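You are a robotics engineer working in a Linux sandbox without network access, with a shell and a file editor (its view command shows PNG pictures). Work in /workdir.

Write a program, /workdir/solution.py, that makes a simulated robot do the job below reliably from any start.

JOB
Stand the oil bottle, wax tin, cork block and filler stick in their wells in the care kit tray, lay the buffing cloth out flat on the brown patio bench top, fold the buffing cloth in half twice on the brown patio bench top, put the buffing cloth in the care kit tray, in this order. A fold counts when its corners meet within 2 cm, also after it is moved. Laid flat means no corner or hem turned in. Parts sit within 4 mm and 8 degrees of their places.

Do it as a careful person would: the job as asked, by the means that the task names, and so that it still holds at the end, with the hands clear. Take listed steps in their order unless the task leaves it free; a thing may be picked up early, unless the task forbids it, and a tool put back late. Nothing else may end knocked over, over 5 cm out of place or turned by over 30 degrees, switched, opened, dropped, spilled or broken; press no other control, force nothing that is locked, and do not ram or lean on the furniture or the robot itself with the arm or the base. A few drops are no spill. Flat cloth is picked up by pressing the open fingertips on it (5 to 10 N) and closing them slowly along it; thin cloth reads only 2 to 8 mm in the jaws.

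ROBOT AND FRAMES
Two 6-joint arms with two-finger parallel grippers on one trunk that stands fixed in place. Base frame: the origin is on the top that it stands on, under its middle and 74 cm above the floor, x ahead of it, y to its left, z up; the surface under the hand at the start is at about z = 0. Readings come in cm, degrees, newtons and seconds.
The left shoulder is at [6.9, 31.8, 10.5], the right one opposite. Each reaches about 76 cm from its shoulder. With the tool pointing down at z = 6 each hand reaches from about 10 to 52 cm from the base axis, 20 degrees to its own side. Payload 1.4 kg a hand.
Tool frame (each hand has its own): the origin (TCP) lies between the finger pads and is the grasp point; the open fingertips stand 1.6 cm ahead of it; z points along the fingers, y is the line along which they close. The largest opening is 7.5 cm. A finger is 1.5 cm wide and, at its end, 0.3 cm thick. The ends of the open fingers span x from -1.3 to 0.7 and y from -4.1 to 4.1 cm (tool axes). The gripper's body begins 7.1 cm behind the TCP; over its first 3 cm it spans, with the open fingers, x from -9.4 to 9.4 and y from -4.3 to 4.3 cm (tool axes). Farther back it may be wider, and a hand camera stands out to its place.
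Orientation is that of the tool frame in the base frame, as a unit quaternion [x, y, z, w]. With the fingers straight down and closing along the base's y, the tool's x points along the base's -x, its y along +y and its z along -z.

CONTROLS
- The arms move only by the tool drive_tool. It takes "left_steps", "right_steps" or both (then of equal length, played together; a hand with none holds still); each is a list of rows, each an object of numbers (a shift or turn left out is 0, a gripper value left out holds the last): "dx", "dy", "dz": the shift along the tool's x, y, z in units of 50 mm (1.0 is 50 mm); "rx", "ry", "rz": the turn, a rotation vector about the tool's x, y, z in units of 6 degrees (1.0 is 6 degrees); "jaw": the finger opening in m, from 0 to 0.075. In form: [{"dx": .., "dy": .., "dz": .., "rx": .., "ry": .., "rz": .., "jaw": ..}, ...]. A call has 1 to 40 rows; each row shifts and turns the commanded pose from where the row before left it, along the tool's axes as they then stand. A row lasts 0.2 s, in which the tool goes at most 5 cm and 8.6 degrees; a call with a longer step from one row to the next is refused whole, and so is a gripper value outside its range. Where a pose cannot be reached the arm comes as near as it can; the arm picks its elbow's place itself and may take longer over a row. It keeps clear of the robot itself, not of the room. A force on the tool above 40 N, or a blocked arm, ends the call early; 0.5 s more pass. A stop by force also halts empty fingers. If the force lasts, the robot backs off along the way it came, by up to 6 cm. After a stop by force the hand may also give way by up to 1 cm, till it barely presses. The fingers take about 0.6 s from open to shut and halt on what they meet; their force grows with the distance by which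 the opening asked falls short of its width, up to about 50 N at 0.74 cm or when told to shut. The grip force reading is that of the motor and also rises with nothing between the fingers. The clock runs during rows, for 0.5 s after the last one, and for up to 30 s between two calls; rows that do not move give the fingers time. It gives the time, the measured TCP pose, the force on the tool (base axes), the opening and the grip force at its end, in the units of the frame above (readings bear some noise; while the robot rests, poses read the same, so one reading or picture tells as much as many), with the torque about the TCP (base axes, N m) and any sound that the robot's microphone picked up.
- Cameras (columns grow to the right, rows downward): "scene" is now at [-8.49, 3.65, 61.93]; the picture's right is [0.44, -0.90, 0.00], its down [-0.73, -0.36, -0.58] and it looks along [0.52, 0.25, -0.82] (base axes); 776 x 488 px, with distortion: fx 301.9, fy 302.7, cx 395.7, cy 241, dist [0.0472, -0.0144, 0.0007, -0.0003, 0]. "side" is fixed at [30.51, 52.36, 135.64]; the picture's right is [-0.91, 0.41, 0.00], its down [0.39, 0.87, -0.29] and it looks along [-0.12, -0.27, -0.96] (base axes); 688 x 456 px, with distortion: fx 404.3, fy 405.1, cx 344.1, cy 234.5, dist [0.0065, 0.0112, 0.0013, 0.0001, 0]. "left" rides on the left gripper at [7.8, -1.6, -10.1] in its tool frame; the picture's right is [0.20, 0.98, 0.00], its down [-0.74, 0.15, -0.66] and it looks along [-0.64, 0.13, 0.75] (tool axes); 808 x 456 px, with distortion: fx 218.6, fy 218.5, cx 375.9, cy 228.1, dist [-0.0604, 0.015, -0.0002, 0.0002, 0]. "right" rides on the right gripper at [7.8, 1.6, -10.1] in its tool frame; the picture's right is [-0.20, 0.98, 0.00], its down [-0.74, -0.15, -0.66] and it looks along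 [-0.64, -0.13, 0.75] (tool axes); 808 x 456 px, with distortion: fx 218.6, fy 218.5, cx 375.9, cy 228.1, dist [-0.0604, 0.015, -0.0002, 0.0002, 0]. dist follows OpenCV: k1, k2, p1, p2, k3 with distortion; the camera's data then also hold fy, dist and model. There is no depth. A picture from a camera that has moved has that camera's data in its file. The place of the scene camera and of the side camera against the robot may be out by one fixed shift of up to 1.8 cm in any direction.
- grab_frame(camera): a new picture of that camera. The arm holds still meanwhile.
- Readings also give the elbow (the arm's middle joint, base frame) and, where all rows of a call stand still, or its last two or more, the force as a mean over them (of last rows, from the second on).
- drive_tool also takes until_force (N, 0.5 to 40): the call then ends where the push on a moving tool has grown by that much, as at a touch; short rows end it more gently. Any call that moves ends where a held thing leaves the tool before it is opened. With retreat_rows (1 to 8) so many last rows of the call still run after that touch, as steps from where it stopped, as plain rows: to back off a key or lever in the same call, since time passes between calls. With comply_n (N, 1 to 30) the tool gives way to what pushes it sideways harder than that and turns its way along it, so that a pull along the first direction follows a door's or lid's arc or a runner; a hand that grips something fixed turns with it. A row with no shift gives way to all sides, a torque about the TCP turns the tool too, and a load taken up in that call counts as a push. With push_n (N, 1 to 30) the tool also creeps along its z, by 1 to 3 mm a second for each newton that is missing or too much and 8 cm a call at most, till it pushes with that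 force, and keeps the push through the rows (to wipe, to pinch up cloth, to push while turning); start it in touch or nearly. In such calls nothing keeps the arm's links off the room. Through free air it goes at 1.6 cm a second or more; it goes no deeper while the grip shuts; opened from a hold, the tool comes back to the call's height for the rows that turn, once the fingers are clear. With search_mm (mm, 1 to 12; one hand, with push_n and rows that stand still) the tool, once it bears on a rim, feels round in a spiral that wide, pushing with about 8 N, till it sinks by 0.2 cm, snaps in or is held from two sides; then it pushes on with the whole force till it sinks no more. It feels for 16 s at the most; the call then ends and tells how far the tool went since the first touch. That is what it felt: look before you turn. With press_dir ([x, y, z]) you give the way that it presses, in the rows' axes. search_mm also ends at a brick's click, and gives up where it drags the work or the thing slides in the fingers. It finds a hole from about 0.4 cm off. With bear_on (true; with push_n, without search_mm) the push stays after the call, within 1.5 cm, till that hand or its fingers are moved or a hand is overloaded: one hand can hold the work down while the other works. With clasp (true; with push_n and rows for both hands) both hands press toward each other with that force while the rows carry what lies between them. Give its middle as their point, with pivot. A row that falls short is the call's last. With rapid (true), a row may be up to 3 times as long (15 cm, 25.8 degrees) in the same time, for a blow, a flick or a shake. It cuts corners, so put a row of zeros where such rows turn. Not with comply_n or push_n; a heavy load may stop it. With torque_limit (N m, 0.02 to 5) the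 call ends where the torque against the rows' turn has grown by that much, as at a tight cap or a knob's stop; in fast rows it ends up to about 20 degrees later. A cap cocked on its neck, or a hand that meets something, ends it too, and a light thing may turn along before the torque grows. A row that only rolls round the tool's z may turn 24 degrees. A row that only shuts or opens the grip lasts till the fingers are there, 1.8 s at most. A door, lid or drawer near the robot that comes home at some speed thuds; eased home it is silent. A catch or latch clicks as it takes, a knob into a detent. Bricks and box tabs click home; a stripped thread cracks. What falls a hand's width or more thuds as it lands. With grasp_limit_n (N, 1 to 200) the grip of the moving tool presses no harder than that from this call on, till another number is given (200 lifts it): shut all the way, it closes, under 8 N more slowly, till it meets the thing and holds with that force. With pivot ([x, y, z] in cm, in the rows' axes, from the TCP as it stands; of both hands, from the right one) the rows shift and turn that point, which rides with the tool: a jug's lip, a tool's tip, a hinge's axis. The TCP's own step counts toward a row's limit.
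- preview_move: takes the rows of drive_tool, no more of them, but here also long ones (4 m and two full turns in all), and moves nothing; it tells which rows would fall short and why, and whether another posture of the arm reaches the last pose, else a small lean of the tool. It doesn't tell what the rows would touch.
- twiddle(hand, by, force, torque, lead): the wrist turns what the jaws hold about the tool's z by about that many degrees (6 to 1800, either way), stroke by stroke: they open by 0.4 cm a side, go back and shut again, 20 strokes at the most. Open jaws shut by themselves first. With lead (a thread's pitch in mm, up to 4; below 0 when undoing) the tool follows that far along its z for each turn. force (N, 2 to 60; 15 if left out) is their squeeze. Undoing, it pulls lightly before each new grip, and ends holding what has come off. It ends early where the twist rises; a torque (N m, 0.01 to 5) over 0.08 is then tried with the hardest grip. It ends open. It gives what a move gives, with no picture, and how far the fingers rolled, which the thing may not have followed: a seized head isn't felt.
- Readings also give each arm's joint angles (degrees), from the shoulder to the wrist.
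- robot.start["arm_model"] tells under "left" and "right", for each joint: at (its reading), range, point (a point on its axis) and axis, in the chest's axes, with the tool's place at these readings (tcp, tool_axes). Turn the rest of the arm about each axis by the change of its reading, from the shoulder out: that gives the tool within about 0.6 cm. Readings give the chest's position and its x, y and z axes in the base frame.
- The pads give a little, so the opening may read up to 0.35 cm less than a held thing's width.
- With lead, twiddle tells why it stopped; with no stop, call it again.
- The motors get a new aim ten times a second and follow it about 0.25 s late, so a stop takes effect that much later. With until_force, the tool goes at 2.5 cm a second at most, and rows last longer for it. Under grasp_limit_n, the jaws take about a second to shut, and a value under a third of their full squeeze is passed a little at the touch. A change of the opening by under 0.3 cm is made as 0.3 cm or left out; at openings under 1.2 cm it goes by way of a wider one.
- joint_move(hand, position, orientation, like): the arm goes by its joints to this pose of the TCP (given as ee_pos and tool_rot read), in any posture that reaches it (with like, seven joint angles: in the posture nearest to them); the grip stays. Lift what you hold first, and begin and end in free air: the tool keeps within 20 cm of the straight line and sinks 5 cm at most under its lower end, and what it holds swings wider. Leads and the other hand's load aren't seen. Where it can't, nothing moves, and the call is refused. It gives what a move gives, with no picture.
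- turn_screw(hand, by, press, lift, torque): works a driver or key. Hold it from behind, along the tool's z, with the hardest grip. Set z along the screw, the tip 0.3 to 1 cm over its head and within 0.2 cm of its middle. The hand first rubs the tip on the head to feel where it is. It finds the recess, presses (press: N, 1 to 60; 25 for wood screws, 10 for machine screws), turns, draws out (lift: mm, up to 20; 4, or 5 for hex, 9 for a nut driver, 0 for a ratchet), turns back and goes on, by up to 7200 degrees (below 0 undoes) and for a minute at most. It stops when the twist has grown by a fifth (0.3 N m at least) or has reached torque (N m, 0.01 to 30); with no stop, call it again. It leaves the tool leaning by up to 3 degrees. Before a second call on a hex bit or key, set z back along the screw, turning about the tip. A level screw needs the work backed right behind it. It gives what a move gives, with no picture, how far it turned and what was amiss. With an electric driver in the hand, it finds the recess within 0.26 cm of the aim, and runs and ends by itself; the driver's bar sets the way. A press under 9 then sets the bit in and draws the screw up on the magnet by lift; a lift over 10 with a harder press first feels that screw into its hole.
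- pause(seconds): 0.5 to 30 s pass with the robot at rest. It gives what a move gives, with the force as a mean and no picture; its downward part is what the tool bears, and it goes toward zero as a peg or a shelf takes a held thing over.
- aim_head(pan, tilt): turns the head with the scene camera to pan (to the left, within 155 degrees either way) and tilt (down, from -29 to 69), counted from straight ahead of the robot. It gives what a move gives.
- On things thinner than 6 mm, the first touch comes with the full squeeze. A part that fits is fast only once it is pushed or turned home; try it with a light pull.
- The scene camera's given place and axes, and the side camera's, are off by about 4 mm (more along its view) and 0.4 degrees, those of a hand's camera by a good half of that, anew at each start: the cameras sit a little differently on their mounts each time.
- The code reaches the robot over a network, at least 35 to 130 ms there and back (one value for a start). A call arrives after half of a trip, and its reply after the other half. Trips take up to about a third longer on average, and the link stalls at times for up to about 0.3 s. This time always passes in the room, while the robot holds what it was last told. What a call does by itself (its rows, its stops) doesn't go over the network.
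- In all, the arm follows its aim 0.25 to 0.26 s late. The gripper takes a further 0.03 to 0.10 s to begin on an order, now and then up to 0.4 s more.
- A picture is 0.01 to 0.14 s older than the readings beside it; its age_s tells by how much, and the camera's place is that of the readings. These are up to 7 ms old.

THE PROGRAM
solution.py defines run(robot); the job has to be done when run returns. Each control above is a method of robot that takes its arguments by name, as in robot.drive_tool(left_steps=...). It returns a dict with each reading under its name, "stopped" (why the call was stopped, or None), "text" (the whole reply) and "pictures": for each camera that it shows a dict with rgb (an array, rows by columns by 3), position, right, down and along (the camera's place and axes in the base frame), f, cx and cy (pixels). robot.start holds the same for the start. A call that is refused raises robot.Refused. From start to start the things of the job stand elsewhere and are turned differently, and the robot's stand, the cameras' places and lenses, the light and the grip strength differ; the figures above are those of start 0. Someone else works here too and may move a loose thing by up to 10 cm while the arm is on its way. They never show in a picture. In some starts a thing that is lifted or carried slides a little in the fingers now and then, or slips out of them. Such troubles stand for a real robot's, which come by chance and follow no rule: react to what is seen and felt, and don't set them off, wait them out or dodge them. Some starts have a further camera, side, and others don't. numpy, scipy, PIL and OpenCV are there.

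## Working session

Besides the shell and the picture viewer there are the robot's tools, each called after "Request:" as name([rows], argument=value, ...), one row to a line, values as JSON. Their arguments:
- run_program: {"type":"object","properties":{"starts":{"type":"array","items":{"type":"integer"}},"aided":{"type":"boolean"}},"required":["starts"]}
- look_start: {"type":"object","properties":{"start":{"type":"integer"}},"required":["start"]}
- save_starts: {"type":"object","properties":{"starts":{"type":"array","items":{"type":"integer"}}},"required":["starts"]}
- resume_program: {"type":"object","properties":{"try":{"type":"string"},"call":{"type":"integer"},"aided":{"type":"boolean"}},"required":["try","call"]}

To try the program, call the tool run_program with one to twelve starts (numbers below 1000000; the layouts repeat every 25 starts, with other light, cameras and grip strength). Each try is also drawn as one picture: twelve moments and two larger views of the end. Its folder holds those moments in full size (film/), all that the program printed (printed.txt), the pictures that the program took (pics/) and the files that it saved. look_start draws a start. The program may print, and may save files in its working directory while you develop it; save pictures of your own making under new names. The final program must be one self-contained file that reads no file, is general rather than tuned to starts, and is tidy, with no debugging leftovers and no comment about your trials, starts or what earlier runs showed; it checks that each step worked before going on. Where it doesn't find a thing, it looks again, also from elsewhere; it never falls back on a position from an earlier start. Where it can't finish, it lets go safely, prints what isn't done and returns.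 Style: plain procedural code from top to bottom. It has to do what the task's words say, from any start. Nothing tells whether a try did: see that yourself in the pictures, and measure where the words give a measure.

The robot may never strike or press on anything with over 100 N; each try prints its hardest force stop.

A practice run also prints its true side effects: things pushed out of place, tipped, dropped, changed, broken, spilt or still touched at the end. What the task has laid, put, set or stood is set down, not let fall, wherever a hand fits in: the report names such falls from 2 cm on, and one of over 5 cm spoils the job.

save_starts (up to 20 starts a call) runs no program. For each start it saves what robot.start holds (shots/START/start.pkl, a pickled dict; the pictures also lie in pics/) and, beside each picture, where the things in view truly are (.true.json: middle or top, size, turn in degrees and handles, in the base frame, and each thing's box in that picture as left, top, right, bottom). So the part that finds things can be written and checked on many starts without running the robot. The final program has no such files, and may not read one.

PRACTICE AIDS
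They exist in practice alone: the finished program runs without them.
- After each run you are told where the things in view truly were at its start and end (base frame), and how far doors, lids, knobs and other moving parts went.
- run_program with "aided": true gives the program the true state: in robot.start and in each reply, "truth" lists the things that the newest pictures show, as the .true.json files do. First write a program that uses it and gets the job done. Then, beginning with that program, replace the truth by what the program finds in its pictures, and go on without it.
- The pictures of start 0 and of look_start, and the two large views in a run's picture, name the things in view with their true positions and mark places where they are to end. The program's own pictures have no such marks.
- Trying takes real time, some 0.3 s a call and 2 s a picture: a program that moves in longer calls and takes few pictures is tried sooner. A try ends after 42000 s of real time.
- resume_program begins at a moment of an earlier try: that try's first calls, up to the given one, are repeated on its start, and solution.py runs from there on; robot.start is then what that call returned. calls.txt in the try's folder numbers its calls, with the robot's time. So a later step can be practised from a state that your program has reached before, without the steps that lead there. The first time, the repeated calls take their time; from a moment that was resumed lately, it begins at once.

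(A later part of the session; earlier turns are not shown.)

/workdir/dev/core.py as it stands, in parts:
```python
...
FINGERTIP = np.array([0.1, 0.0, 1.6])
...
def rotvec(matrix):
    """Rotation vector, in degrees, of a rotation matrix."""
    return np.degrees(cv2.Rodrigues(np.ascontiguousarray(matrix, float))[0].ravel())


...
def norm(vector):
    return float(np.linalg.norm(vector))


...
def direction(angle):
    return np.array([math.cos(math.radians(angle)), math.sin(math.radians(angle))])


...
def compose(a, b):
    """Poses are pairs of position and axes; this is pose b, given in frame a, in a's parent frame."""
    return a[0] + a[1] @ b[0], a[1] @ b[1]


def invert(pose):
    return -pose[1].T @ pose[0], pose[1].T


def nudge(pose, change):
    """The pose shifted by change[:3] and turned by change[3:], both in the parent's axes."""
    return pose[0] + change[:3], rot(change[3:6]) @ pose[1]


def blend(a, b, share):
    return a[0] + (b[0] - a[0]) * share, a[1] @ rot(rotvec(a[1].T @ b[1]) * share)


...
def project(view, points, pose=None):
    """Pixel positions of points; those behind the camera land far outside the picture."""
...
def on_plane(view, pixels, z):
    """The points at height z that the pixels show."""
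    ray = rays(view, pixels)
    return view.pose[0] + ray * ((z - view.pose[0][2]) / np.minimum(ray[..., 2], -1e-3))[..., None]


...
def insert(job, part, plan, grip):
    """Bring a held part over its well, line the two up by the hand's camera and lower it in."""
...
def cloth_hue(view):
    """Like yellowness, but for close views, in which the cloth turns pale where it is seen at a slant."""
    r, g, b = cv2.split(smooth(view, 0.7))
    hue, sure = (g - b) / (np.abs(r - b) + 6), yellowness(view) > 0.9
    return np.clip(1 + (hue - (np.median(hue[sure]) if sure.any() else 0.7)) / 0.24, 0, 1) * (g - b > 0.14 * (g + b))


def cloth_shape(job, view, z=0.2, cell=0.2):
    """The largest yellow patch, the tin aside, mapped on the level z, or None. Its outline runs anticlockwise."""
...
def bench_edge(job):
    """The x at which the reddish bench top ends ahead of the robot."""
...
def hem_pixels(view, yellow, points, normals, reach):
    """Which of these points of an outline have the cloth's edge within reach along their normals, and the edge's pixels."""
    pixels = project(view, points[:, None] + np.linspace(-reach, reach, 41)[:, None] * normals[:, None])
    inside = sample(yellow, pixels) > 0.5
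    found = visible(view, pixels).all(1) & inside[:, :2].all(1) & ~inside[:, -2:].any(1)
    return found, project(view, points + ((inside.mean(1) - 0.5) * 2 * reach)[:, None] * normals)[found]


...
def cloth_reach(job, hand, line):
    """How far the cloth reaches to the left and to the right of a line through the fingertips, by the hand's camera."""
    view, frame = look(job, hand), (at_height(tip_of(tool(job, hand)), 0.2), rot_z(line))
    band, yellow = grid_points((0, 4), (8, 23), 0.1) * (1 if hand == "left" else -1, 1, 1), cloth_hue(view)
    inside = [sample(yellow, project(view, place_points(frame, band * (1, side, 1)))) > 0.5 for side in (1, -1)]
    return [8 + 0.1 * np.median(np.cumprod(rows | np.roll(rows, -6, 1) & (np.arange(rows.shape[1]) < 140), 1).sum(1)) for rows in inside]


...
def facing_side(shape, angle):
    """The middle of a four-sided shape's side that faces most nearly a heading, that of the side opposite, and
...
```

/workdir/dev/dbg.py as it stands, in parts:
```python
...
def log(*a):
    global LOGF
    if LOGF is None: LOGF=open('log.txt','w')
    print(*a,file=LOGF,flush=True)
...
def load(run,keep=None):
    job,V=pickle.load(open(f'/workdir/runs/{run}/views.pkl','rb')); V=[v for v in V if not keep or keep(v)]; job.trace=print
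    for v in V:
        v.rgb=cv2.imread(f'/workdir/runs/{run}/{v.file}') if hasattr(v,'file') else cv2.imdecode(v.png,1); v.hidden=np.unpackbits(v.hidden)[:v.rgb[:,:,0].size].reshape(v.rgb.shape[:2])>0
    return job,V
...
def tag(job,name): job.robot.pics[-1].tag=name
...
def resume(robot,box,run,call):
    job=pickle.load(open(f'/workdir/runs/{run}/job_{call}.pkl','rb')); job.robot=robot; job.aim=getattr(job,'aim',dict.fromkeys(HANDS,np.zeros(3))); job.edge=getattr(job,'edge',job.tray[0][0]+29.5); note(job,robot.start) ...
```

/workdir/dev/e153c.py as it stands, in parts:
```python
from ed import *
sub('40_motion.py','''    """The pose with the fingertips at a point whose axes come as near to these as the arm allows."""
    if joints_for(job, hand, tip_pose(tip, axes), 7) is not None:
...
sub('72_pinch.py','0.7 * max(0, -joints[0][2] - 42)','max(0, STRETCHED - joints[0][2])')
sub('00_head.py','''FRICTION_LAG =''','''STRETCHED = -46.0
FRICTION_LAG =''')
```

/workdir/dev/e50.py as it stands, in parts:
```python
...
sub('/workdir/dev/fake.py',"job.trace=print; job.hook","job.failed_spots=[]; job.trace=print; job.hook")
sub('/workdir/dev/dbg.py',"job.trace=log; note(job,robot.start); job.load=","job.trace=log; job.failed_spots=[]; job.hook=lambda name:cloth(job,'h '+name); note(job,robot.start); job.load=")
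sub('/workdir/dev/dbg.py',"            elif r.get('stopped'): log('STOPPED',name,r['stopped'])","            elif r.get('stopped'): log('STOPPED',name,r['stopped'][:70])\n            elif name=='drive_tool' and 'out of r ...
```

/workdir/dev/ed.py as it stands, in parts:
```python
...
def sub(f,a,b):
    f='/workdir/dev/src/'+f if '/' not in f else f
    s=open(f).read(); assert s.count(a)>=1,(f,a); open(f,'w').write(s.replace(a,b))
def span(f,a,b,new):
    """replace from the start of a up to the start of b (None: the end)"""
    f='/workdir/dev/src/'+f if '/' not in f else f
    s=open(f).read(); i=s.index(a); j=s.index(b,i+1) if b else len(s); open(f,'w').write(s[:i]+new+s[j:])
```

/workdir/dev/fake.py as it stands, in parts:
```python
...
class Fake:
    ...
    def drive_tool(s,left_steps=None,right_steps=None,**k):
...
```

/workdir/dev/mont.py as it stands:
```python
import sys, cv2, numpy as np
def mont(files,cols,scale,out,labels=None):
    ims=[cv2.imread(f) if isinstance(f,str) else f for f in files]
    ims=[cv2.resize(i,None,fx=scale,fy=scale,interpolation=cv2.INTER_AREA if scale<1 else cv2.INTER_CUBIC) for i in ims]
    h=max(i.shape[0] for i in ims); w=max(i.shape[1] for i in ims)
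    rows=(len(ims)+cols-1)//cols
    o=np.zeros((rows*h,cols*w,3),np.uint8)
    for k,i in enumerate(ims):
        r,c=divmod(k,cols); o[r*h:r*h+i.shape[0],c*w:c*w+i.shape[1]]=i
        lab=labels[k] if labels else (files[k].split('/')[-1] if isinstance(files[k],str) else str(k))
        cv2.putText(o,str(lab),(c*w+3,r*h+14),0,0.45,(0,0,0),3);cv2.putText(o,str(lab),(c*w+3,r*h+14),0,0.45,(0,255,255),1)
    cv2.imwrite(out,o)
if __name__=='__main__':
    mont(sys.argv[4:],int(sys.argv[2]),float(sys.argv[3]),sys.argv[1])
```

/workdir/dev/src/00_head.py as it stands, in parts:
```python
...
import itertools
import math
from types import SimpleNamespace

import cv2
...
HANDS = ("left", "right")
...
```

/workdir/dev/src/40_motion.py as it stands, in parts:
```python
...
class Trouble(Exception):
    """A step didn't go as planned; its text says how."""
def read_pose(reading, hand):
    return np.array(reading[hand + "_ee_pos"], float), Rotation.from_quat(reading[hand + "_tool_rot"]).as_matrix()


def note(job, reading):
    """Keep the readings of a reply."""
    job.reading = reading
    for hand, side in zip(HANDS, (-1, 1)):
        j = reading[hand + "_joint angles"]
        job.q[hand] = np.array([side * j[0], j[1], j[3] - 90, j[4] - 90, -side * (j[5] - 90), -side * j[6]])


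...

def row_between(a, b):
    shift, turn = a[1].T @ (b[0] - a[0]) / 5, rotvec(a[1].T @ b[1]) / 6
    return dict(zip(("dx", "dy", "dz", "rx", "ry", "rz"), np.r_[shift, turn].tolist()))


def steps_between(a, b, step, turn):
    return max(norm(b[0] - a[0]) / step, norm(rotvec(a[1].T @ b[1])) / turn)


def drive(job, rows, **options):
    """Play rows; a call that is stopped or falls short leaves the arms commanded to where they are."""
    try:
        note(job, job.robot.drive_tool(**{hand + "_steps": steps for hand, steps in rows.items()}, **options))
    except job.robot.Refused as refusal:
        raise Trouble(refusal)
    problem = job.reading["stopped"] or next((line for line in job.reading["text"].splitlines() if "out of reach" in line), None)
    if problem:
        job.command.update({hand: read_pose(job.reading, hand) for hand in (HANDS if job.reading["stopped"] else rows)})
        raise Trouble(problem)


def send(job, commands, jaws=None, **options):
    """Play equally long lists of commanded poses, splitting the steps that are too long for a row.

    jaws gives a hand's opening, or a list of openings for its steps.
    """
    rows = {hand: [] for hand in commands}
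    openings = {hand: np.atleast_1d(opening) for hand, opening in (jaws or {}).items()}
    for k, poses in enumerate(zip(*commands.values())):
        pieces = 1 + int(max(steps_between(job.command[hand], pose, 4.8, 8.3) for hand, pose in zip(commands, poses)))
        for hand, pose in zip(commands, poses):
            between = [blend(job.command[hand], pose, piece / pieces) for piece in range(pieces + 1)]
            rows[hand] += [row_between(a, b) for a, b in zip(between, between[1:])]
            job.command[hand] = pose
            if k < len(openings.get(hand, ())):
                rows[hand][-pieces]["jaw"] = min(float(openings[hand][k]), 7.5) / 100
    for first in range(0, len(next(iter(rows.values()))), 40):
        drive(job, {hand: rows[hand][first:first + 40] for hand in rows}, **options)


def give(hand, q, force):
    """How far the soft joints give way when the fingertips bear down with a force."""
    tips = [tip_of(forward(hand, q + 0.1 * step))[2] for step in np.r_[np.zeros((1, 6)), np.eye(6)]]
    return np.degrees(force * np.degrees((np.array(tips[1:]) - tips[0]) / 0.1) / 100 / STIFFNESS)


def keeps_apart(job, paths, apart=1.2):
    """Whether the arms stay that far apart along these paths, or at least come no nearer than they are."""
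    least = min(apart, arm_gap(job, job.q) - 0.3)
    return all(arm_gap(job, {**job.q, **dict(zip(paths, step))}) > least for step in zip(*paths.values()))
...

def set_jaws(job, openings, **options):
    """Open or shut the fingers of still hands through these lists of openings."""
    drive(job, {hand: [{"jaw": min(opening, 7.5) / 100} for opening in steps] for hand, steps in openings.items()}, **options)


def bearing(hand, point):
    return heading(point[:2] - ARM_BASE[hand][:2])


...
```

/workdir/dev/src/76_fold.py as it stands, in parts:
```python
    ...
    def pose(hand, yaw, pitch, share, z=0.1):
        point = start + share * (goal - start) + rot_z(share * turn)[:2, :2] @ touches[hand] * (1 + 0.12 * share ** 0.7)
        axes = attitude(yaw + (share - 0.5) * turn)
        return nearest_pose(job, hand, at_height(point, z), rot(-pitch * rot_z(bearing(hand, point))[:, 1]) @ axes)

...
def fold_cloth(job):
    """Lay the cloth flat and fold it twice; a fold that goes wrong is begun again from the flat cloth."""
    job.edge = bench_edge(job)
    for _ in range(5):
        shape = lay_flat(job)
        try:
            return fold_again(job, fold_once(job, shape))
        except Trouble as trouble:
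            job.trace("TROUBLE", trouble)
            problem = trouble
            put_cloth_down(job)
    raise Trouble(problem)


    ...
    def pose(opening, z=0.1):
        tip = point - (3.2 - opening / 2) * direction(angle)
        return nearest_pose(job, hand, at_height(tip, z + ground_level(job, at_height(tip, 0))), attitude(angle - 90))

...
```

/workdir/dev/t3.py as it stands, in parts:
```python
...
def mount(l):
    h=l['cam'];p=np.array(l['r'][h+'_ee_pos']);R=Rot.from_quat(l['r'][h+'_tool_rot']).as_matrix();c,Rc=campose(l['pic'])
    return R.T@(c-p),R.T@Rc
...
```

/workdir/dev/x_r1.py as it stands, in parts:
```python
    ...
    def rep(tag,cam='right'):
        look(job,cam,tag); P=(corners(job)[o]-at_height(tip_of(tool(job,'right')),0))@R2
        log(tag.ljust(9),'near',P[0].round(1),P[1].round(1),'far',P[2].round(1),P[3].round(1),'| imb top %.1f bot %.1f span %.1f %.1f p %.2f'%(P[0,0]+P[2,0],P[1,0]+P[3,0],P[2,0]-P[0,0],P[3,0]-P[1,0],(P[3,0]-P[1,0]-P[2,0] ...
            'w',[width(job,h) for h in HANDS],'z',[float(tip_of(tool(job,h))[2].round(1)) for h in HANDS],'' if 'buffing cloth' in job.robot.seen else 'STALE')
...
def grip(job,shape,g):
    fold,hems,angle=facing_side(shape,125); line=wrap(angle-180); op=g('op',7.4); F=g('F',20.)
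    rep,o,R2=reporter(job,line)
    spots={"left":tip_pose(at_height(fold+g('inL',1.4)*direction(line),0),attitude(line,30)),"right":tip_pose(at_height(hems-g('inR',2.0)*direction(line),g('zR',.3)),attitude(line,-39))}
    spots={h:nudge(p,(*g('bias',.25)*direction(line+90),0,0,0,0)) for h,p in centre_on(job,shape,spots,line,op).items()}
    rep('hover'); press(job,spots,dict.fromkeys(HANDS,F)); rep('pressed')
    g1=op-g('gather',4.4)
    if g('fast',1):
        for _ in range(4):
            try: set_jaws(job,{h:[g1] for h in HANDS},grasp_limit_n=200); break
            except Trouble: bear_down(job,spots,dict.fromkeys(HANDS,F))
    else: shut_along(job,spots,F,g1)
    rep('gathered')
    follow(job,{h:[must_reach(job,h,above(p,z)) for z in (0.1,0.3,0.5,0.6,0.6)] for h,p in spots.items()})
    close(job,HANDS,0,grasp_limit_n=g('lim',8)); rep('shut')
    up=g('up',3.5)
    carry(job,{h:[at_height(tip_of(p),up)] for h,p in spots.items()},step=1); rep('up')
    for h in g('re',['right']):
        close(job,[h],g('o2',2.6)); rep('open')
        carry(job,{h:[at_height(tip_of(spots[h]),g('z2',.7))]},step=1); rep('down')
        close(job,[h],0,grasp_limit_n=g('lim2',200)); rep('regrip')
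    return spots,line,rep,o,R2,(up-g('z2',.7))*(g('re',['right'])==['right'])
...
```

View /workdir/dev/m1.png

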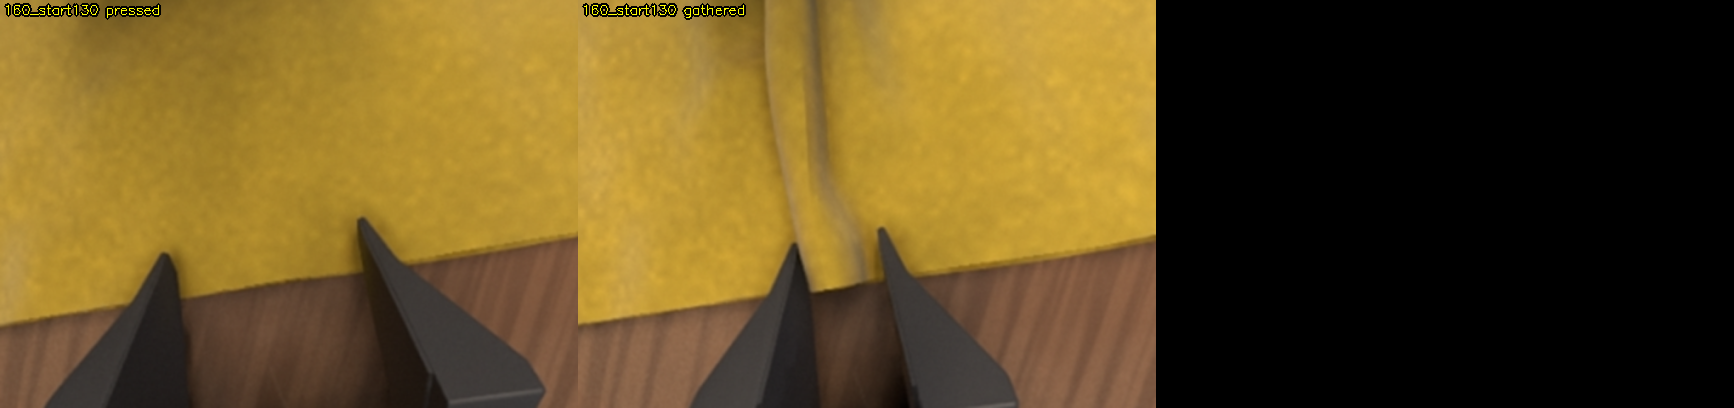

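```bash
cd /workdir/dev; grep -n "drive(\|send(\|set_jaws(" src/*.py | grep -v "^src/40" ; sed -n 1,115p src/50_looking.py; cat ed.py; cat hc.py
```

```text
src/64_stand.py:31:    set_jaws(job, {hand: [plan.span + 0.6, plan.span + 0.6, 0]}, grasp_limit_n=GRIP_FORCE)
src/64_stand.py:80:    set_jaws(job, {hand: [plan.span + RELEASE_SLACK] * 3})
src/64_stand.py:199:    set_jaws(job, {hand: [max(width(job, hand), min(7.5, plan.span + RELEASE_SLACK))] * 3})
src/72_pinch.py:57:            return set_jaws(job, {hand: np.linspace(width(job, hand), opening, steps + 1)[1:] if opening else [0] * 3
src/72_pinch.py:76:    set_jaws(job, {hand: [opening] for hand in hands})
src/72_pinch.py:162:    set_jaws(job, {hand: [PINCH_OPENING] for hand in HANDS})
src/76_fold.py:38:    set_jaws(job, {"right": [WIDE_OPENING]})
src/76_fold.py:79:    set_jaws(job, dict.fromkeys(HANDS, [PINCH_OPENING]))
# --------------------------------------------------------------------------- looking and calibrating


def look(job, camera):
    """A new picture, with its camera's pose corrected by the calibration."""
    view = make_view(job.robot.grab_frame(camera=camera)["pictures"][camera])
    if camera in HANDS:
        q = inverse(camera, compose(view.given, invert(job.mount[camera])))
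        view.q = job.q[camera] = job.q[camera] if q is None else q
        view.pose = camera_pose(job, camera, view.q)
        hide_hand(view, job.mount[camera], width(job, camera))
    else:
        view.pose = view.given[0] + job.scene_error[:3], view.given[1] @ rot(job.scene_error[3:])
    return view


def look_towards(job, point):
    """A picture of the scene camera with the head turned to a point."""
    offset = at_height(point, 0) - job.head
    aim = np.array([heading(offset), min(65.0, math.degrees(math.atan2(-offset[2], norm(offset[:2]))))])
    if norm(aim - job.reading["head pan, tilt"]) > 4:
        note(job, job.robot.aim_head(pan=float(aim[0]), tilt=float(aim[1])))
    return look(job, "scene")


def calibrate_scene(job, view):
    """Correct the scene camera's pose by a view of it that has been fitted to the tray."""
    job.scene_error = np.r_[view.pose[0] - view.given[0], rotvec(view.given[1].T @ view.pose[1])]


def calibrate_arm(job, hand, match=None):
    """Fit the arm's errors to all its camera's sightings of the tray, this match being the newest."""
    if match:
        keep = slice(None, None, 1 + len(match.points) // 70)
        lens = SimpleNamespace(focal=match.view.focal, centre=match.view.centre, dist=match.view.dist)
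        job.sightings[hand].append((lens, match.view.q, place_points(job.tray, match.points[keep]),
                                    match.pixels[keep], match.across[keep]))
    home = np.array([0.0, 26.0, -16.0, -10.0, 0.0, 0.0])

    def misfit(errors):
        drift = true_pose(job, hand, home, errors)[0] - forward(hand, home)[0]
        return np.concatenate([errors / ERROR_SPREAD, drift / job.drift_spread] + [
            ((project(lens, points, camera_pose(job, hand, q, errors)) - pixels) * across).sum(1) / 1.2
            for lens, q, points, pixels, across in job.sightings[hand]])

    job.errors[hand] = least_squares(misfit, job.errors[hand], loss="soft_l1", f_scale=2, max_nfev=12).x
    return true_pose(job, hand, home)[0] - forward(hand, home)[0]


def sight_tray(job, hand):
    """Take a picture with a hand's camera and, if it shows the tray well, learn from it."""
    view = look(job, hand)
    expected = view.pose
    if not job.sightings[hand]:
        aim_at_rack(view, job.tray, 45, range(-9, 10, 3))
    match = fit_to_tray(view, job.tray)
    if match and len(match.points) > 150:
        calibrate_arm(job, hand, match)
    else:
        view.pose, match = expected, None
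    return view, match


def calibrate(job):
    """Find the tray, and learn from views of it how far the arms' and cameras' readings are out."""
    for point in ((38, 8), (35, -25), (30, 40), (38, 8)):
        view = look_towards(job, point)
        job.tray = spot_tray(view)
        if job.tray:
            break
    else:
        raise Trouble("the tray isn't in sight")
    for hand in HANDS:
        for offset, pitch, side, roll in CALIBRATION_VIEWS[hand]:
            point = job.tray[0] + offset
            pose = point, rot_z(bearing(hand, point)) @ rot_y(-pitch) @ rot_x(side) @ rot_z(roll) @ DOWN
            if reachable(job, hand, pose):
                travel(job, {hand: pose})
                note(job, job.robot.pause(seconds=0.5))
                sight_tray(job, hand)
        park(job, [hand])
        if len(job.sightings[hand]) < 3:
            raise Trouble(f"the {hand} hand's camera doesn't find the tray")
        if hand == "left":
            shift = at_height(calibrate_arm(job, hand), 0)
            job.tray, job.drift_spread = (job.tray[0] - shift, job.tray[1]), 0.25
            job.sightings[hand] = [(lens, q, points - shift, *rest) for lens, q, points, *rest in job.sightings[hand]]
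            job.errors[hand][6:9] -= shift
            view.pose = view.pose[0] - shift, view.pose[1]
            fit_to_tray(view, job.tray, (0.4, 0.5), (4, 3, 2))
            calibrate_scene(job, view)


def begin(robot):
    """The job's state, as the start gives it."""
    start = robot.start
    job = SimpleNamespace(
        robot=robot, q={}, command={hand: read_pose(start, hand) for hand in HANDS}, tray=None, places={}, failed_spots=[],
        head=np.array(start["pictures"]["scene"]["position"], float), scene_error=np.zeros(6), drift_spread=3.0,
        errors={hand: np.zeros(15) for hand in HANDS}, sightings={hand: [] for hand in HANDS},
        aim=dict.fromkeys(HANDS, np.zeros(3)),
        load=dict.fromkeys(HANDS, np.zeros((0, 3))),
        mount={hand: compose(invert(read_pose(start, hand)), given_pose(start["pictures"][hand])) for hand in HANDS})
    note(job, start)
    return job


def rise_clear(job):
    """Take both hands straight up, then to their rests."""
    routes = {}
    for hand in HANDS:
        position, axes = tool(job, hand)
        routes[hand] = [within_reach(job, hand, (position + rise * UP, axes)) for rise in (2, 5, 8, 12)]
    glide(job, routes)
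    follow(job, joint_paths(job, {hand: [rest_pose(job, hand)] for hand in HANDS}))
"""edit helpers"""
def sub(f,a,b):
    f='/workdir/dev/src/'+f if '/' not in f else f
    s=open(f).read(); assert s.count(a)>=1,(f,a); open(f,'w').write(s.replace(a,b))
def span(f,a,b,new):
    """replace from the start of a up to the start of b (None: the end)"""
    f='/workdir/dev/src/'+f if '/' not in f else f
    s=open(f).read(); i=s.index(a); j=s.index(b,i+1) if b else len(s); open(f,'w').write(s[:i]+new+s[j:])
"""hc.py runs tags cols scale [cam]: crops of the hand camera's pictures"""
from show import *
ims=[];lab=[]; tags=sys.argv[2].split(','); cam=sys.argv[5] if len(sys.argv)>5 else 'right'
for d in sorted(sum([glob.glob(f'/workdir/runs/{r}*') for r in sys.argv[1].split(',')],[])):
    run=d.split('/')[-1]; job,V=load(run,lambda v:v.cam==cam and v.tag and any(v.tag.startswith(t) for t in tags))
    for v in V:
        im=cv2.resize(v.rgb[60:300,220:560,::-1],None,fx=2,fy=2,interpolation=cv2.INTER_CUBIC)
        for k,p in enumerate(v.truth['buffing cloth']['own_corners']):
            c=tuple(int(x) for x in (project(v,np.array(p,float))-(220,60))*2); cv2.circle(im,c,2,(0,0,255),-1); cv2.putText(im,str(k),(c[0]+8,c[1]+14),0,.45,(255,0,0),1)
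        ims.append(im); lab.append(run+' '+v.tag)
mont(ims,int(sys.argv[3]),float(sys.argv[4]),'/workdir/dev/m1.png',lab)
```

```bash
cd /workdir/dev; python3 - <<'EOF'
from ed import *
span('40_motion.py','def row_between','def steps_between','''def row_between(a, b):
    shift, turn = a[1].T @ (b[0] - a[0]) / 5, rotvec(a[1].T @ b[1]) / 6
    return dict(zip(("dx", "dy", "dz", "rx", "ry", "rz"), np.r_[shift, turn].round(6).tolist()))


''')
span('40_motion.py','def drive(job','def give(hand','''def drive(job, rows, **options):
    """Play rows; gives why the call was stopped or fell short, and then the arms are commanded to where they are."""
    try:
        note(job, job.robot.drive_tool(**{hand + "_steps": steps for hand, steps in rows.items()}, **options))
    except job.robot.Refused as refusal:
        raise Trouble(refusal)
    problem = job.reading["stopped"] or next((line for line in job.reading["text"].splitlines() if "out of reach" in line), None)
    if problem:
        job.command.update({hand: read_pose(job.reading, hand) for hand in (HANDS if job.reading["stopped"] else rows)})
    return problem


def send(job, commands, jaws=None, **options):
    """Play equally long lists of commanded poses, splitting the steps that are too long for a row.

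    jaws gives a hand's opening, or a list of openings for its steps. Cloth that shifts between the fingers
    stops a call as a lost thing does; then the rest is played on.
    """
    count, openings = len(next(iter(commands.values()))), {hand: np.atleast_1d(opening) for hand, opening in (jaws or {}).items()}
    poses, hands, done, stops = {hand: commands.get(hand, [job.command[hand]] * count) for hand in HANDS}, list(commands), 0, 0
    while done < count:
        rows, steps, last = {hand: [] for hand in hands}, [], dict(job.command)
        for k in range(done, count):
            pieces = 1 + int(max(steps_between(last[hand], poses[hand][k], 4.8, 8.3) for hand in hands))
            if len(steps) + pieces > 40 and steps:
                break
            steps += [k] * pieces
            for hand in hands:
                between = [blend(last[hand], poses[hand][k], piece / pieces) for piece in range(pieces + 1)]
                rows[hand] += [row_between(a, b) for a, b in zip(between, between[1:])]
                last[hand] = poses[hand][k]
                if hand in openings and (k < len(openings[hand]) or stops and k == done):
                    rows[hand][-pieces]["jaw"] = min(float(openings[hand][min(k, len(openings[hand]) - 1)]), 7.5) / 100
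        previous, job.command, done = job.command, last, steps[-1] + 1
        try:
            problem = drive(job, rows, **options)
        except Trouble:
            job.command = previous
            raise
        if problem:
            row = re.search(r"row (\\d+).*held thing left", problem)
            if not row or not job.on_cloth or stops > 8:
                raise Trouble(problem)
            hands, done, stops = HANDS, steps[min(int(row[1]), len(steps)) - 1], stops + 1


''')
span('40_motion.py','def set_jaws','def bearing','''def set_jaws(job, openings, **options):
    """Open or shut the fingers of still hands through these lists of openings."""
    send(job, {hand: [job.command[hand]] * len(steps) for hand, steps in openings.items()}, openings, **options)


''')
sub('00_head.py','import math\n','import math\nimport re\n')
sub('50_looking.py','aim=dict.fromkeys(HANDS, np.zeros(3)),\n        load','aim=dict.fromkeys(HANDS, np.zeros(3)), on_cloth=False,\n        load')
sub('76_fold.py','    job.edge = bench_edge(job)\n','    job.edge, job.on_cloth = bench_edge(job), True\n')
sub('/workdir/dev/dbg.py',"job.edge=getattr(job,'edge'","job.on_cloth=True; job.edge=getattr(job,'edge'")
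EOF
python3 build.py; grep -h STOPPED ../runs/153*/log.txt | sed 's/row [0-9]*/row N/' | sort | uniq -c
python3 - <<'EOF'
import sys; sys.path.insert(0,'/workdir/dev')
from show import *
job,V=load('160_start130',lambda v:v.cam=='left')
ims=[]
for v in V:
    im=v.rgb[:,:,::-1].copy()
    for k,p in enumerate(v.truth['buffing cloth']['own_corners']):
        c=tuple(int(x) for x in project(v,np.array(p,float))); cv2.circle(im,c,2,(0,0,255),-1)
    ims.append(im); print(v.pose[0],v.q,v.arms['left'])
mont(ims,2,1,'/workdir/dev/m1.png',['']*len(ims))
EOF
```

```text
      1 STOPPED drive_tool stopped in row N (left hand): the force on the tool passed its limit at 127 N (the readings are from after the stop); the commanded pose is now the measured one
      2 STOPPED drive_tool stopped in row N (left hand): the force on the tool passed its limit at 40 N (the readings are from after the stop); the commanded pose is now the measured one
      1 STOPPED drive_tool stopped in row N (left hand): the force on the tool passed its limit at 54 N (the readings are from after the stop); the commanded pose is now the measured one
     34 STOPPED drive_tool stopped in row N (left hand): the held thing left the tool; the commanded pose is now the measured one
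     40 STOPPED drive_tool stopped in row N (right hand): the held thing left the tool; the commanded pose is now the measured one
[27.5  -2.53  9.45] [-57.22  34.51 -10.15 -54.27  -4.65  -4.56] [-57.22  34.51 -10.15 -54.27  -4.65  -4.56]
[27.04 -2.15  9.45] [-57.22  34.52 -10.16 -54.26  -4.65  -4.56] [-57.22  34.52 -10.16 -54.26  -4.65  -4.56]
```

View /workdir/dev/m1.png

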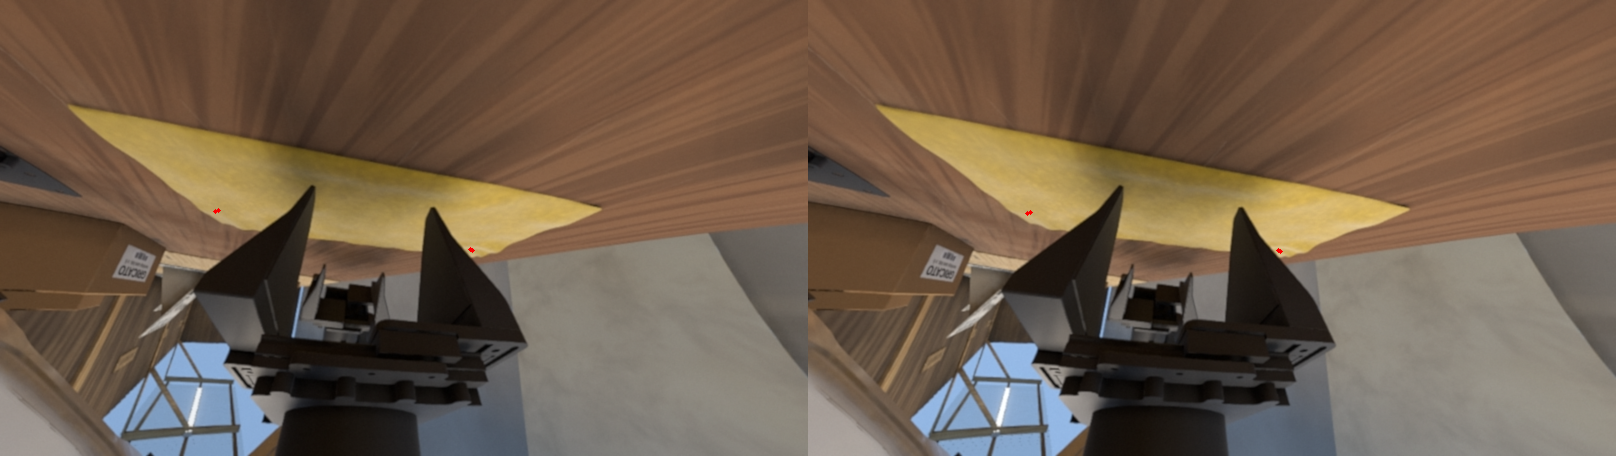

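```bash
cd /workdir/dev; cat > t114.py <<'EOF'
"""aim fit with different priors on recorded hover pictures"""
import sys; sys.path.insert(0,'/workdir/dev')
from show import *
import core
def fit(job,view,hand,shape,prior):
    tip=compose(view.pose,compose(invert(job.mount[hand]),(FINGERTIP,np.eye(3))))[0]
    reckoned, yellow, change = view.pose, cloth_hue(view), np.zeros(6)
    along = np.roll(shape.outline, -4, 0) - np.roll(shape.outline, 4, 0)
    normals = np.c_[along[:, 1], -along[:, 0], np.zeros(len(along))] / (np.linalg.norm(along, axis=1)[:, None] + 1e-9)
    points = np.c_[shape.outline, np.full(len(along), shape.level)]
    near = np.flatnonzero(np.linalg.norm(points - tip, axis=1) < 27)[::4]
    for reach in (3.0,2.4, 1.4, 1.0):
        found, pixels = hem_pixels(view, yellow, points[near], normals[near], reach)
        if found.sum() < 8: view.pose=reckoned; return None
        seen, facing = points[near[found]], normals[near[found]]
        def misfit(change):
            view.pose = nudge(reckoned, change)
            off = ((on_plane(view, pixels, shape.level) - seen) * facing).sum(1)
            return np.r_[off / (0.15 + np.linalg.norm(seen - tip, axis=1) / 70), change / prior]
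        change = least_squares(misfit, change, loss="soft_l1", max_nfev=15).x
        view.pose = nudge(reckoned, change)
    t=compose(view.pose, compose(invert(reckoned), (tip, np.eye(3))))[0]
    res=np.median(np.abs(misfit(change))); fitted=view.pose; view.pose=reckoned
    return t,t-tip,change,found.sum(),res,fitted
for d in sorted(glob.glob('/workdir/runs/153*'))+['/x/160_start130','/x/159_start130']:
    run=d.split('/')[-1]; job,V=load(run,lambda v:False); job,V=pickle.load(open(f'/workdir/runs/{run}/views.pkl','rb'))
    for i,v in enumerate(V):
        if v.cam=='scene' and v.tag.startswith('fold') and i+2<len(V) and V[i+1].cam=='left' and V[i+2].cam=='right':
            for w in V[i:i+3]:
                w.rgb=cv2.imread(f'/workdir/runs/{run}/{w.file}'); w.hidden=np.unpackbits(w.hidden)[:w.rgb[:,:,0].size].reshape(w.rgb.shape[:2])>0
            shape=cloth_shape(job,v)
            if shape.cover<.4 or shape.cover>.6: continue
            fold,hems,angle=facing_side(shape,125); X=direction(angle-90); C=np.array(v.truth['buffing cloth']['own_corners'])
            print(run,'scene hems-mid minus true',round((hems-C[:,:2].mean(0))@X,2))
            for w in V[i+1:i+3]:
                s=''
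                for prior in ((.5,.5,.2,.3,.3,.5),(.7,.7,.4,1.2,1.2,1.5),(2,2,2,4,4,4)):
                    r=fit(job,w,w.cam,shape,np.array(prior))
                    if r: s+=f' | dX {r[1][:2]@X:5.2f} dY {r[1][:2]@direction(angle):5.2f} dz {r[1][2]:5.2f} rot {r[2][3:].round(1)} n {r[3]} res {r[4]:.2f}'
                print('  ',w.cam[0],s)
EOF
python3 t114.py
```

```text
153_start161 scene hems-mid minus true 0.42
   l  | dX -0.02 dY  0.25 dz -0.57 rot [ 1.6  0.1 -0.2] n 93 res 0.28 | dX  0.03 dY  0.26 dz -0.55 rot [ 1.6  0.2 -0.3] n 93 res 0.27 | dX  0.04 dY  0.27 dz -0.55 rot [ 1.6  0.2 -0.3] n 93 res 0.23
   r  | dX  1.22 dY -1.10 dz -0.07 rot [ 0.  -0.  -0.8] n 78 res 0.30 | dX  1.12 dY -1.14 dz -0.12 rot [ 0.4 -0.  -1. ] n 78 res 0.27 | dX  1.15 dY -1.17 dz -0.16 rot [ 0.6  0.1 -1. ] n 78 res 0.20
153_start163 scene hems-mid minus true 0.97
   l  | dX  0.48 dY  1.01 dz -0.54 rot [ 0.4 -0.1 -0.3] n 94 res 0.41 | dX  0.38 dY  1.01 dz -0.53 rot [ 0.5 -0.3 -0.2] n 93 res 0.31 | dX  0.41 dY  1.00 dz -0.54 rot [ 0.4 -0.2 -0.2] n 93 res 0.32
   r  | dX  2.20 dY -1.49 dz -0.29 rot [-0.3 -0.4 -0.6] n 82 res 0.26 | dX  1.99 dY -1.43 dz -0.18 rot [-0.6 -1.  -0.9] n 81 res 0.21 | dX  2.03 dY -1.44 dz -0.19 rot [-0.6 -0.9 -0.9] n 81 res 0.20
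153_start164 scene hems-mid minus true 0.65
   l  | dX -0.36 dY  0.84 dz -0.63 rot [ 1.3 -0.1 -0.2] n 96 res 0.27 | dX -0.54 dY  0.83 dz -0.64 rot [ 1.4 -0.3  0. ] n 96 res 0.27 | dX -0.70 dY  0.81 dz -0.65 rot [ 1.5 -0.5  0.3] n 96 res 0.24
   r  | dX  2.12 dY -0.61 dz  0.16 rot [ 0.8  0.1 -0.9] n 83 res 0.31 | dX  1.79 dY -0.72 dz  0.07 rot [ 2.  -0.3 -1.1] n 82 res 0.29 | dX  1.65 dY -0.77 dz  0.02 rot [ 2.6 -0.5 -1.1] n 83 res 0.28
153_start164 scene hems-mid minus true 0.7
   l  | dX -0.53 dY  0.91 dz -0.62 rot [ 1.7 -0.2 -0.2] n 94 res 0.29 | dX -0.85 dY  0.89 dz -0.64 rot [ 1.8 -0.6  0.3] n 94 res 0.28 | dX -1.23 dY  0.84 dz -0.69 rot [ 1.9 -1.   0.9] n 94 res 0.28
   r  | dX  2.05 dY -0.71 dz  0.16 rot [ 0.9  0.  -0.9] n 84 res 0.34 | dX  1.59 dY -0.81 dz  0.05 rot [ 2.4 -0.6 -1.2] n 85 res 0.30 | dX  1.45 dY -0.85 dz  0.00 rot [ 3.  -0.8 -1.2] n 86 res 0.26
153_start166 scene hems-mid minus true 1.08
   l  | dX  0.10 dY  0.32 dz -0.55 rot [ 1.3 -0.4  0.4] n 94 res 0.30 | dX -0.52 dY  0.26 dz -0.61 rot [ 1.6 -1.1  1.4] n 95 res 0.31 | dX -0.91 dY  0.21 dz -0.67 rot [ 1.7 -1.6  2. ] n 96 res 0.27
   r  | dX  1.84 dY -1.02 dz  0.04 rot [ 0.6  0.2 -0.4] n 84 res 0.38 | dX  1.77 dY -1.14 dz -0.13 rot [ 1.7  0.4 -0.4] n 85 res 0.25 | dX  1.79 dY -1.19 dz -0.21 rot [ 2.   0.6 -0.4] n 84 res 0.19
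153_start167 scene hems-mid minus true 0.54
   l  | dX  0.72 dY  0.48 dz -0.78 rot [ 1.7 -0.  -0.1] n 94 res 0.28 | dX  0.71 dY  0.47 dz -0.77 rot [ 1.7 -0.  -0.1] n 94 res 0.29 | dX  0.86 dY  0.48 dz -0.77 rot [ 1.7  0.1 -0.4] n 94 res 0.27
   r  | dX  1.85 dY -0.95 dz  0.10 rot [ 0.2  0.  -0.8] n 83 res 0.31 | dX  1.51 dY -1.03 dz  0.02 rot [ 1.3 -0.4 -0.9] n 86 res 0.30 | dX  1.39 dY -1.09 dz -0.04 rot [ 1.9 -0.5 -1. ] n 86 res 0.27
153_start168 scene hems-mid minus true 1.27
   l  | dX  0.12 dY  0.09 dz -0.85 rot [ 1.  -0.1 -0.3] n 89 res 0.24 | dX  0.08 dY  0.08 dz -0.85 rot [ 1.  -0.2 -0.3] n 89 res 0.25 | dX  0.08 dY  0.06 dz -0.87 rot [ 0.9 -0.2 -0.3] n 88 res 0.25
   r  | dX  1.90 dY -1.04 dz  0.08 rot [ 0.   0.  -0.8] n 74 res 0.39 | dX  1.89 dY -1.05 dz  0.07 rot [-0.   0.1 -1. ] n 74 res 0.34 | dX  2.11 dY -1.04 dz  0.04 rot [-0.5  0.5 -0.9] n 74 res 0.30
153_start169 scene hems-mid minus true 0.82
   l  | dX  0.31 dY  0.46 dz -0.30 rot [ 0.  -0.2  1. ] n 91 res 0.42 | dX -0.24 dY  0.45 dz -0.36 rot [ 0.2 -0.9  1.9] n 92 res 0.44 | dX -0.87 dY  0.41 dz -0.43 rot [ 0.4 -1.6  2.9] n 93 res 0.38
   r  | dX  2.58 dY -0.97 dz  0.26 rot [-0.1 -0.  -0.9] n 84 res 0.52 | dX  2.63 dY -0.92 dz  0.35 rot [-0.6 -0.1 -1. ] n 82 res 0.53 | dX  3.01 dY -0.89 dz  0.37 rot [-1.5  0.5 -0.9] n 82 res 0.41
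153_start169 scene hems-mid minus true 0.84
   l  | dX  0.24 dY  0.18 dz -0.32 rot [ 0.7 -0.5  0.1] n 99 res 0.22 | dX -0.00 dY  0.16 dz -0.34 rot [ 0.8 -0.8  0.5] n 98 res 0.23 | dX -0.17 dY  0.15 dz -0.36 rot [ 0.9 -1.   0.8] n 98 res 0.20
   r  | dX  2.70 dY -0.79 dz  0.36 rot [ 0.2 -0.1 -1. ] n 82 res 0.23 | dX  2.30 dY -0.86 dz  0.36 rot [ 1.  -0.8 -1.3] n 84 res 0.22 | dX  2.20 dY -0.88 dz  0.35 rot [ 1.3 -1.  -1.4] n 84 res 0.19
153_start170 scene hems-mid minus true 0.47
   l  | dX  0.68 dY -0.23 dz -0.42 rot [ 1.  -0.2 -0. ] n 94 res 0.22 | dX  0.33 dY -0.26 dz -0.45 rot [ 1.2 -0.7  0.5] n 94 res 0.24 | dX  0.21 dY -0.28 dz -0.46 rot [ 1.2 -0.8  0.6] n 94 res 0.21
   r  | dX  1.78 dY -0.43 dz  0.21 rot [ 0.5  0.1 -0.2] n 81 res 0.27 | dX  1.61 dY -0.53 dz  0.11 rot [ 1.4  0.  -0.3] n 82 res 0.23 | dX  1.64 dY -0.55 dz  0.08 rot [ 1.6  0.2 -0.2] n 83 res 0.21
153_start170 scene hems-mid minus true 2.19
   l  | dX  0.55 dY -0.27 dz -0.44 rot [ 1.  -0.1  0. ] n 91 res 0.28 | dX  0.32 dY -0.28 dz -0.45 rot [ 1.2 -0.4  0.3] n 91 res 0.28 | dX  0.27 dY -0.29 dz -0.46 rot [ 1.2 -0.5  0.4] n 91 res 0.26
   r  | dX  1.70 dY -0.39 dz  0.22 rot [ 0.3  0.  -0.2] n 79 res 0.29 | dX  1.54 dY -0.47 dz  0.16 rot [ 1.  -0.1 -0.3] n 81 res 0.22 | dX  1.56 dY -0.50 dz  0.14 rot [ 1.1  0.  -0.3] n 80 res 0.20
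153_start171 scene hems-mid minus true 0.13
   l  | dX -0.17 dY  0.38 dz -0.56 rot [1.3 0.4 0.1] n 94 res 0.27 | dX -0.15 dY  0.39 dz -0.54 rot [1.3 0.4 0.1] n 94 res 0.28 | dX -0.17 dY  0.39 dz -0.54 rot [1.4 0.4 0.1] n 94 res 0.25
   r  | dX  1.13 dY -1.29 dz -0.13 rot [ 0.1  0.1 -0.5] n 79 res 0.21 | dX  1.17 dY -1.33 dz -0.21 rot [ 0.3  0.3 -0.6] n 79 res 0.19 | dX  1.28 dY -1.37 dz -0.29 rot [ 0.5  0.7 -0.5] n 79 res 0.16
153_start172 scene hems-mid minus true 1.88
   l  | dX -0.32 dY  0.48 dz -0.65 rot [ 0.7  0.3 -0.4] n 94 res 0.32 | dX -0.09 dY  0.49 dz -0.63 rot [ 0.7  0.6 -0.8] n 95 res 0.34 | dX  0.04 dY  0.49 dz -0.63 rot [ 0.6  0.8 -1.1] n 93 res 0.30
   r  | dX  1.31 dY -0.77 dz  0.10 rot [-0.  -0.2 -0.7] n 83 res 0.23 | dX  1.06 dY -0.73 dz  0.17 rot [-0.1 -0.8 -0.9] n 84 res 0.19 | dX  1.06 dY -0.73 dz  0.18 rot [-0.1 -0.8 -1. ] n 84 res 0.17
160_start130 scene hems-mid minus true 0.26
   l  | dX -0.26 dY  0.53 dz -0.57 rot [ 1.8  0.3 -0.3] n 89 res 0.29 | dX -0.10 dY  0.54 dz -0.56 rot [ 1.8  0.5 -0.6] n 89 res 0.30 | dX -0.02 dY  0.54 dz -0.55 rot [ 1.7  0.6 -0.8] n 89 res 0.25
   r  | dX  1.75 dY -0.96 dz  0.15 rot [ 0.2  0.  -0.5] n 84 res 0.26 | dX  1.57 dY -1.04 dz  0.10 rot [ 0.9 -0.1 -0.6] n 85 res 0.22 | dX  1.52 dY -1.06 dz  0.07 rot [ 1.2 -0.1 -0.6] n 85 res 0.20
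159_start130 scene hems-mid minus true 0.25
   l  | dX -0.27 dY -0.10 dz -0.61 rot [ 1.5 -0.   0. ] n 60 res 0.21 | dX -0.35 dY  0.01 dz -0.49 rot [ 1.8 -0.1  0.3] n 60 res 0.23 | dX -0.42 dY  0.13 dz -0.38 rot [ 2.  -0.1  0.5] n 60 res 0.21
   r  | dX  1.20 dY -0.43 dz  0.41 rot [ 0.   0.  -0.1] n 55 res 0.16 | dX  1.17 dY -0.46 dz  0.47 rot [ 0.2 -0.1 -0.1] n 56 res 0.14 | dX  1.13 dY -0.37 dz  0.72 rot [-0.3 -0.6 -0.1] n 57 res 0.13
```

```bash
cd /workdir; python3 - <<'EOF'
import sys; sys.path.insert(0,'dev')
from ed import *
sub('/workdir/dev/x_r1.py',"rep('pressed')\n","rep('pressed'); log('  reach',[np.round(cloth_reach(job,h,line),1) for h in HANDS])\n")
sub('/workdir/dev/x_r1.py',"    rep('gathered')\n","    rep('gathered'); log('  reach',[np.round(cloth_reach(job,h,line),1) for h in HANDS])\n")
EOF
cp dev/x_r1.py solution.py; printf "run='125_start130',call=7,bias=0\n" > dev/queue.txt
```

```text
(no output)
```

Request:
resume_program(try="125_start130", call=357, aided=true)

```text
start 130: the program ran to its end; ended at 737 s after 47 calls; force stops 0; side effects: none; picture: runs/161_start130/film.png
truly, at the start (base frame, cm): worktop oil bottle middle [50.2, 34.7, 5.2], turned 119.0 degrees; wax tin middle [39.8, -10.5, 1.9], turned -20.0 degrees; cork block middle [54.2, 0.0, 1.9], turned 137.0 degrees; filler stick middle [59.3, 22.9, 3.4], turned 0.0 degrees; buffing cloth middle [9.4, 66.1, 2.1], its own corners [[22.5, 68.5, 0.4], [10.2, 70.7, 0.1], [-3.1, 69.0, 0.1], [5.3, 56.1, 0.1]], 20% lying open; brown patio bench top top [27.0, -15.0, 0.0], turned -90.0 degrees; care kit tray top [28.6, 17.0, 0.6], turned -90.0 degrees; care kit tray middle [32.5, 17.0, 1.8], turned 90.0 degrees
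truly, at the end (base frame, cm): worktop oil bottle middle [44.7, 8.1, 5.8], turned 55.0 degrees; wax tin middle [44.5, 14.8, 2.5], turned -19.0 degrees; cork block middle [44.6, 21.9, 2.5], turned -90.0 degrees; filler stick middle [44.7, 26.8, 4.0], turned -13.0 degrees; buffing cloth middle [34.6, -21.3, 0.4], its own corners [[42.6, -28.8, 0.1], [44.0, -29.3, 0.2], [45.7, -28.5, 0.4], [42.6, -28.7, 0.2]], 28% lying open; brown patio bench top top [27.0, -15.0, 0.0], turned -90.0 degrees; care kit tray top [28.6, 17.0, 0.6], turned -90.0 degrees
```

```bash
cd /workdir; cat runs/161*/log.txt; cd dev; python3 hc.py 161 pressed,gathered,shut,up,open,down,regrip,tent,close 3 0.85
```

```text
VARIANT run='125_start130',call=7,bias=0
@0 fold call 1 t 678 open 0.52 cover 0.54 sides [36.2 18.1 36.4 17.9] gaps [0.2 0.3 0.7 0.5] pairs [ 0.4  0.7 34.7 35.  35.3 35.6] w [0.0, 0.0]
   C [[23.8, -35.0, 0.3], [55.7, -20.5, 0.3], [56.4, -20.6, 0.2], [24.1, -34.9, 0.1]]
aim left [-0.41  0.36  0.  ] [-0.22  1.68  0.29 -0.35] 92 0.3
aim right [ 1.95 -0.11  0.  ] [ 0.12  0.21  0.04 -0.46] 84 0.3
  centre left 19.5 19.6 -0.1
  centre right 17.2 19.0 -0.0
@1 centred call 8 t 687 open 0.52 pairs [ 0.4  0.7 34.7 35.  35.3 35.6] w [7.4, 7.38]
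   C [[23.8, -35.0, 0.3], [55.7, -20.5, 0.3], [56.4, -20.6, 0.2], [24.1, -34.9, 0.1]]
hover     near [-18.9  -0.7   0.3] [-18.6  -0.7   0.1] far [16.1 -0.8  0.3] [16.7 -1.2  0.2] | imb top -2.7 bot -1.8 span 35.0 35.3 p 0.14 w [7.4, 7.38] z [3.3, 4.3] 
  press {'left': 20.0, 'right': 20.0} (array([-0.2,  0.5, -0.1]), [-1.1, -0.5, 23.0]) (array([-0.1, -0.3, -0.1]), [0.2, 0.9, 23.1])
pressed   near [-17.7  -0.9   0.3] [-17.4  -0.9   0.1] far [17.3 -1.1  0.3] [17.9 -1.4  0.2] | imb top -0.5 bot 0.5 span 35.0 35.3 p 0.14 w [7.4, 7.36] z [-0.1, 0.2] 
  reach [array([16.4, 18.1]), array([17.6, 17.4])]
gathered  near [-15.7  -0.8   0.3] [-15.4  -0.8   0.1] far [14.9 -1.4  0.3] [15.5 -1.8  0.2] | imb top -0.8 bot 0.0 span 30.5 30.9 p 0.19 w [2.92, 2.9] z [-0.2, 0.2] 
  reach [array([14.5, 15.7]), array([15.5, 15.2])]
shut      near [-15.9  -0.4   0.3] [-15.6  -0.4   0.1] far [14.4 -1.8  0.4] [15.2 -2.1  0.3] | imb top -1.5 bot -0.4 span 30.4 30.8 p 0.23 w [1.09, 1.43] z [1.1, 1.0] 
up        near [-15.6   0.    0.3] [-15.3  -0.1   0.1] far [14.  -2.1  0.3] [15.2 -2.2  0.5] | imb top -1.6 bot -0.1 span 29.6 30.5 p 0.47 w [0.73, 1.43] z [2.6, 3.1] 
open      near [-15.5   0.1   0.3] [-15.2  -0.1   0.1] far [14.  -2.2  0.3] [15.2 -2.2  0.4] | imb top -1.5 bot -0.0 span 29.5 30.4 p 0.47 w [0.73, 2.62] z [2.6, 3.2] 
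down      near [-15.6  -0.    0.3] [-15.4  -0.1   0.1] far [13.8 -2.2  0.3] [15.  -2.2  0.4] | imb top -1.8 bot -0.3 span 29.5 30.4 p 0.47 w [0.73, 2.62] z [2.7, 0.8] 
regrip    near [-14.   -1.5   0.3] [-14.   -1.2   0.1] far [13.7 -2.4  0.3] [15.1 -2.4  0.5] | imb top -0.3 bot 1.0 span 27.7 29.1 p 0.67 w [0.73, 0.4] z [2.7, 1.0] 
tent      near [-12.2  -0.4   0.3] [-12.3  -0.3   0.1] far [12.3 -1.8  0.3] [13.7 -1.7  0.5] | imb top 0.0 bot 1.5 span 24.5 26.0 p 0.76 w [0.73, 0.4] z [7.8, 5.4] 
reach [array([15.8, 13.1]), array([14.5, 12.1])]
@2 hang call 39 t 716 open 0.08 pairs [0.5 2.4 2.7 2.8 3.7 3.8] w [0.66, 0.39]
   C [[64.7, -29.7, 4.7], [67.4, -30.3, 4.7], [67.7, -29.3, 2.5], [64.9, -29.5, 5.1]]
@3 fold call 44 t 732 open 0.28 cover 0.30 sides [19.6 18.3 19.4 18.8] gaps [1.3 0.4 0.2 0.8] pairs [0.1 1.5 1.5 1.9 3.1 3.1] w [3.98, 3.99]
   C [[42.6, -28.8, 0.1], [44.0, -29.3, 0.2], [45.7, -28.5, 0.4], [42.6, -28.7, 0.2]]
END nearTop-> [0.  0.1 0.1] [ 1.4 -0.5  0.1] [3.1 0.3 0.3]
CLOTH close  [[42.6, -28.8, 0.1], [44.0, -29.3, 0.2], [45.7, -28.5, 0.4], [42.6, -28.7, 0.2]] 0.28 t 736.8 calls 47
```

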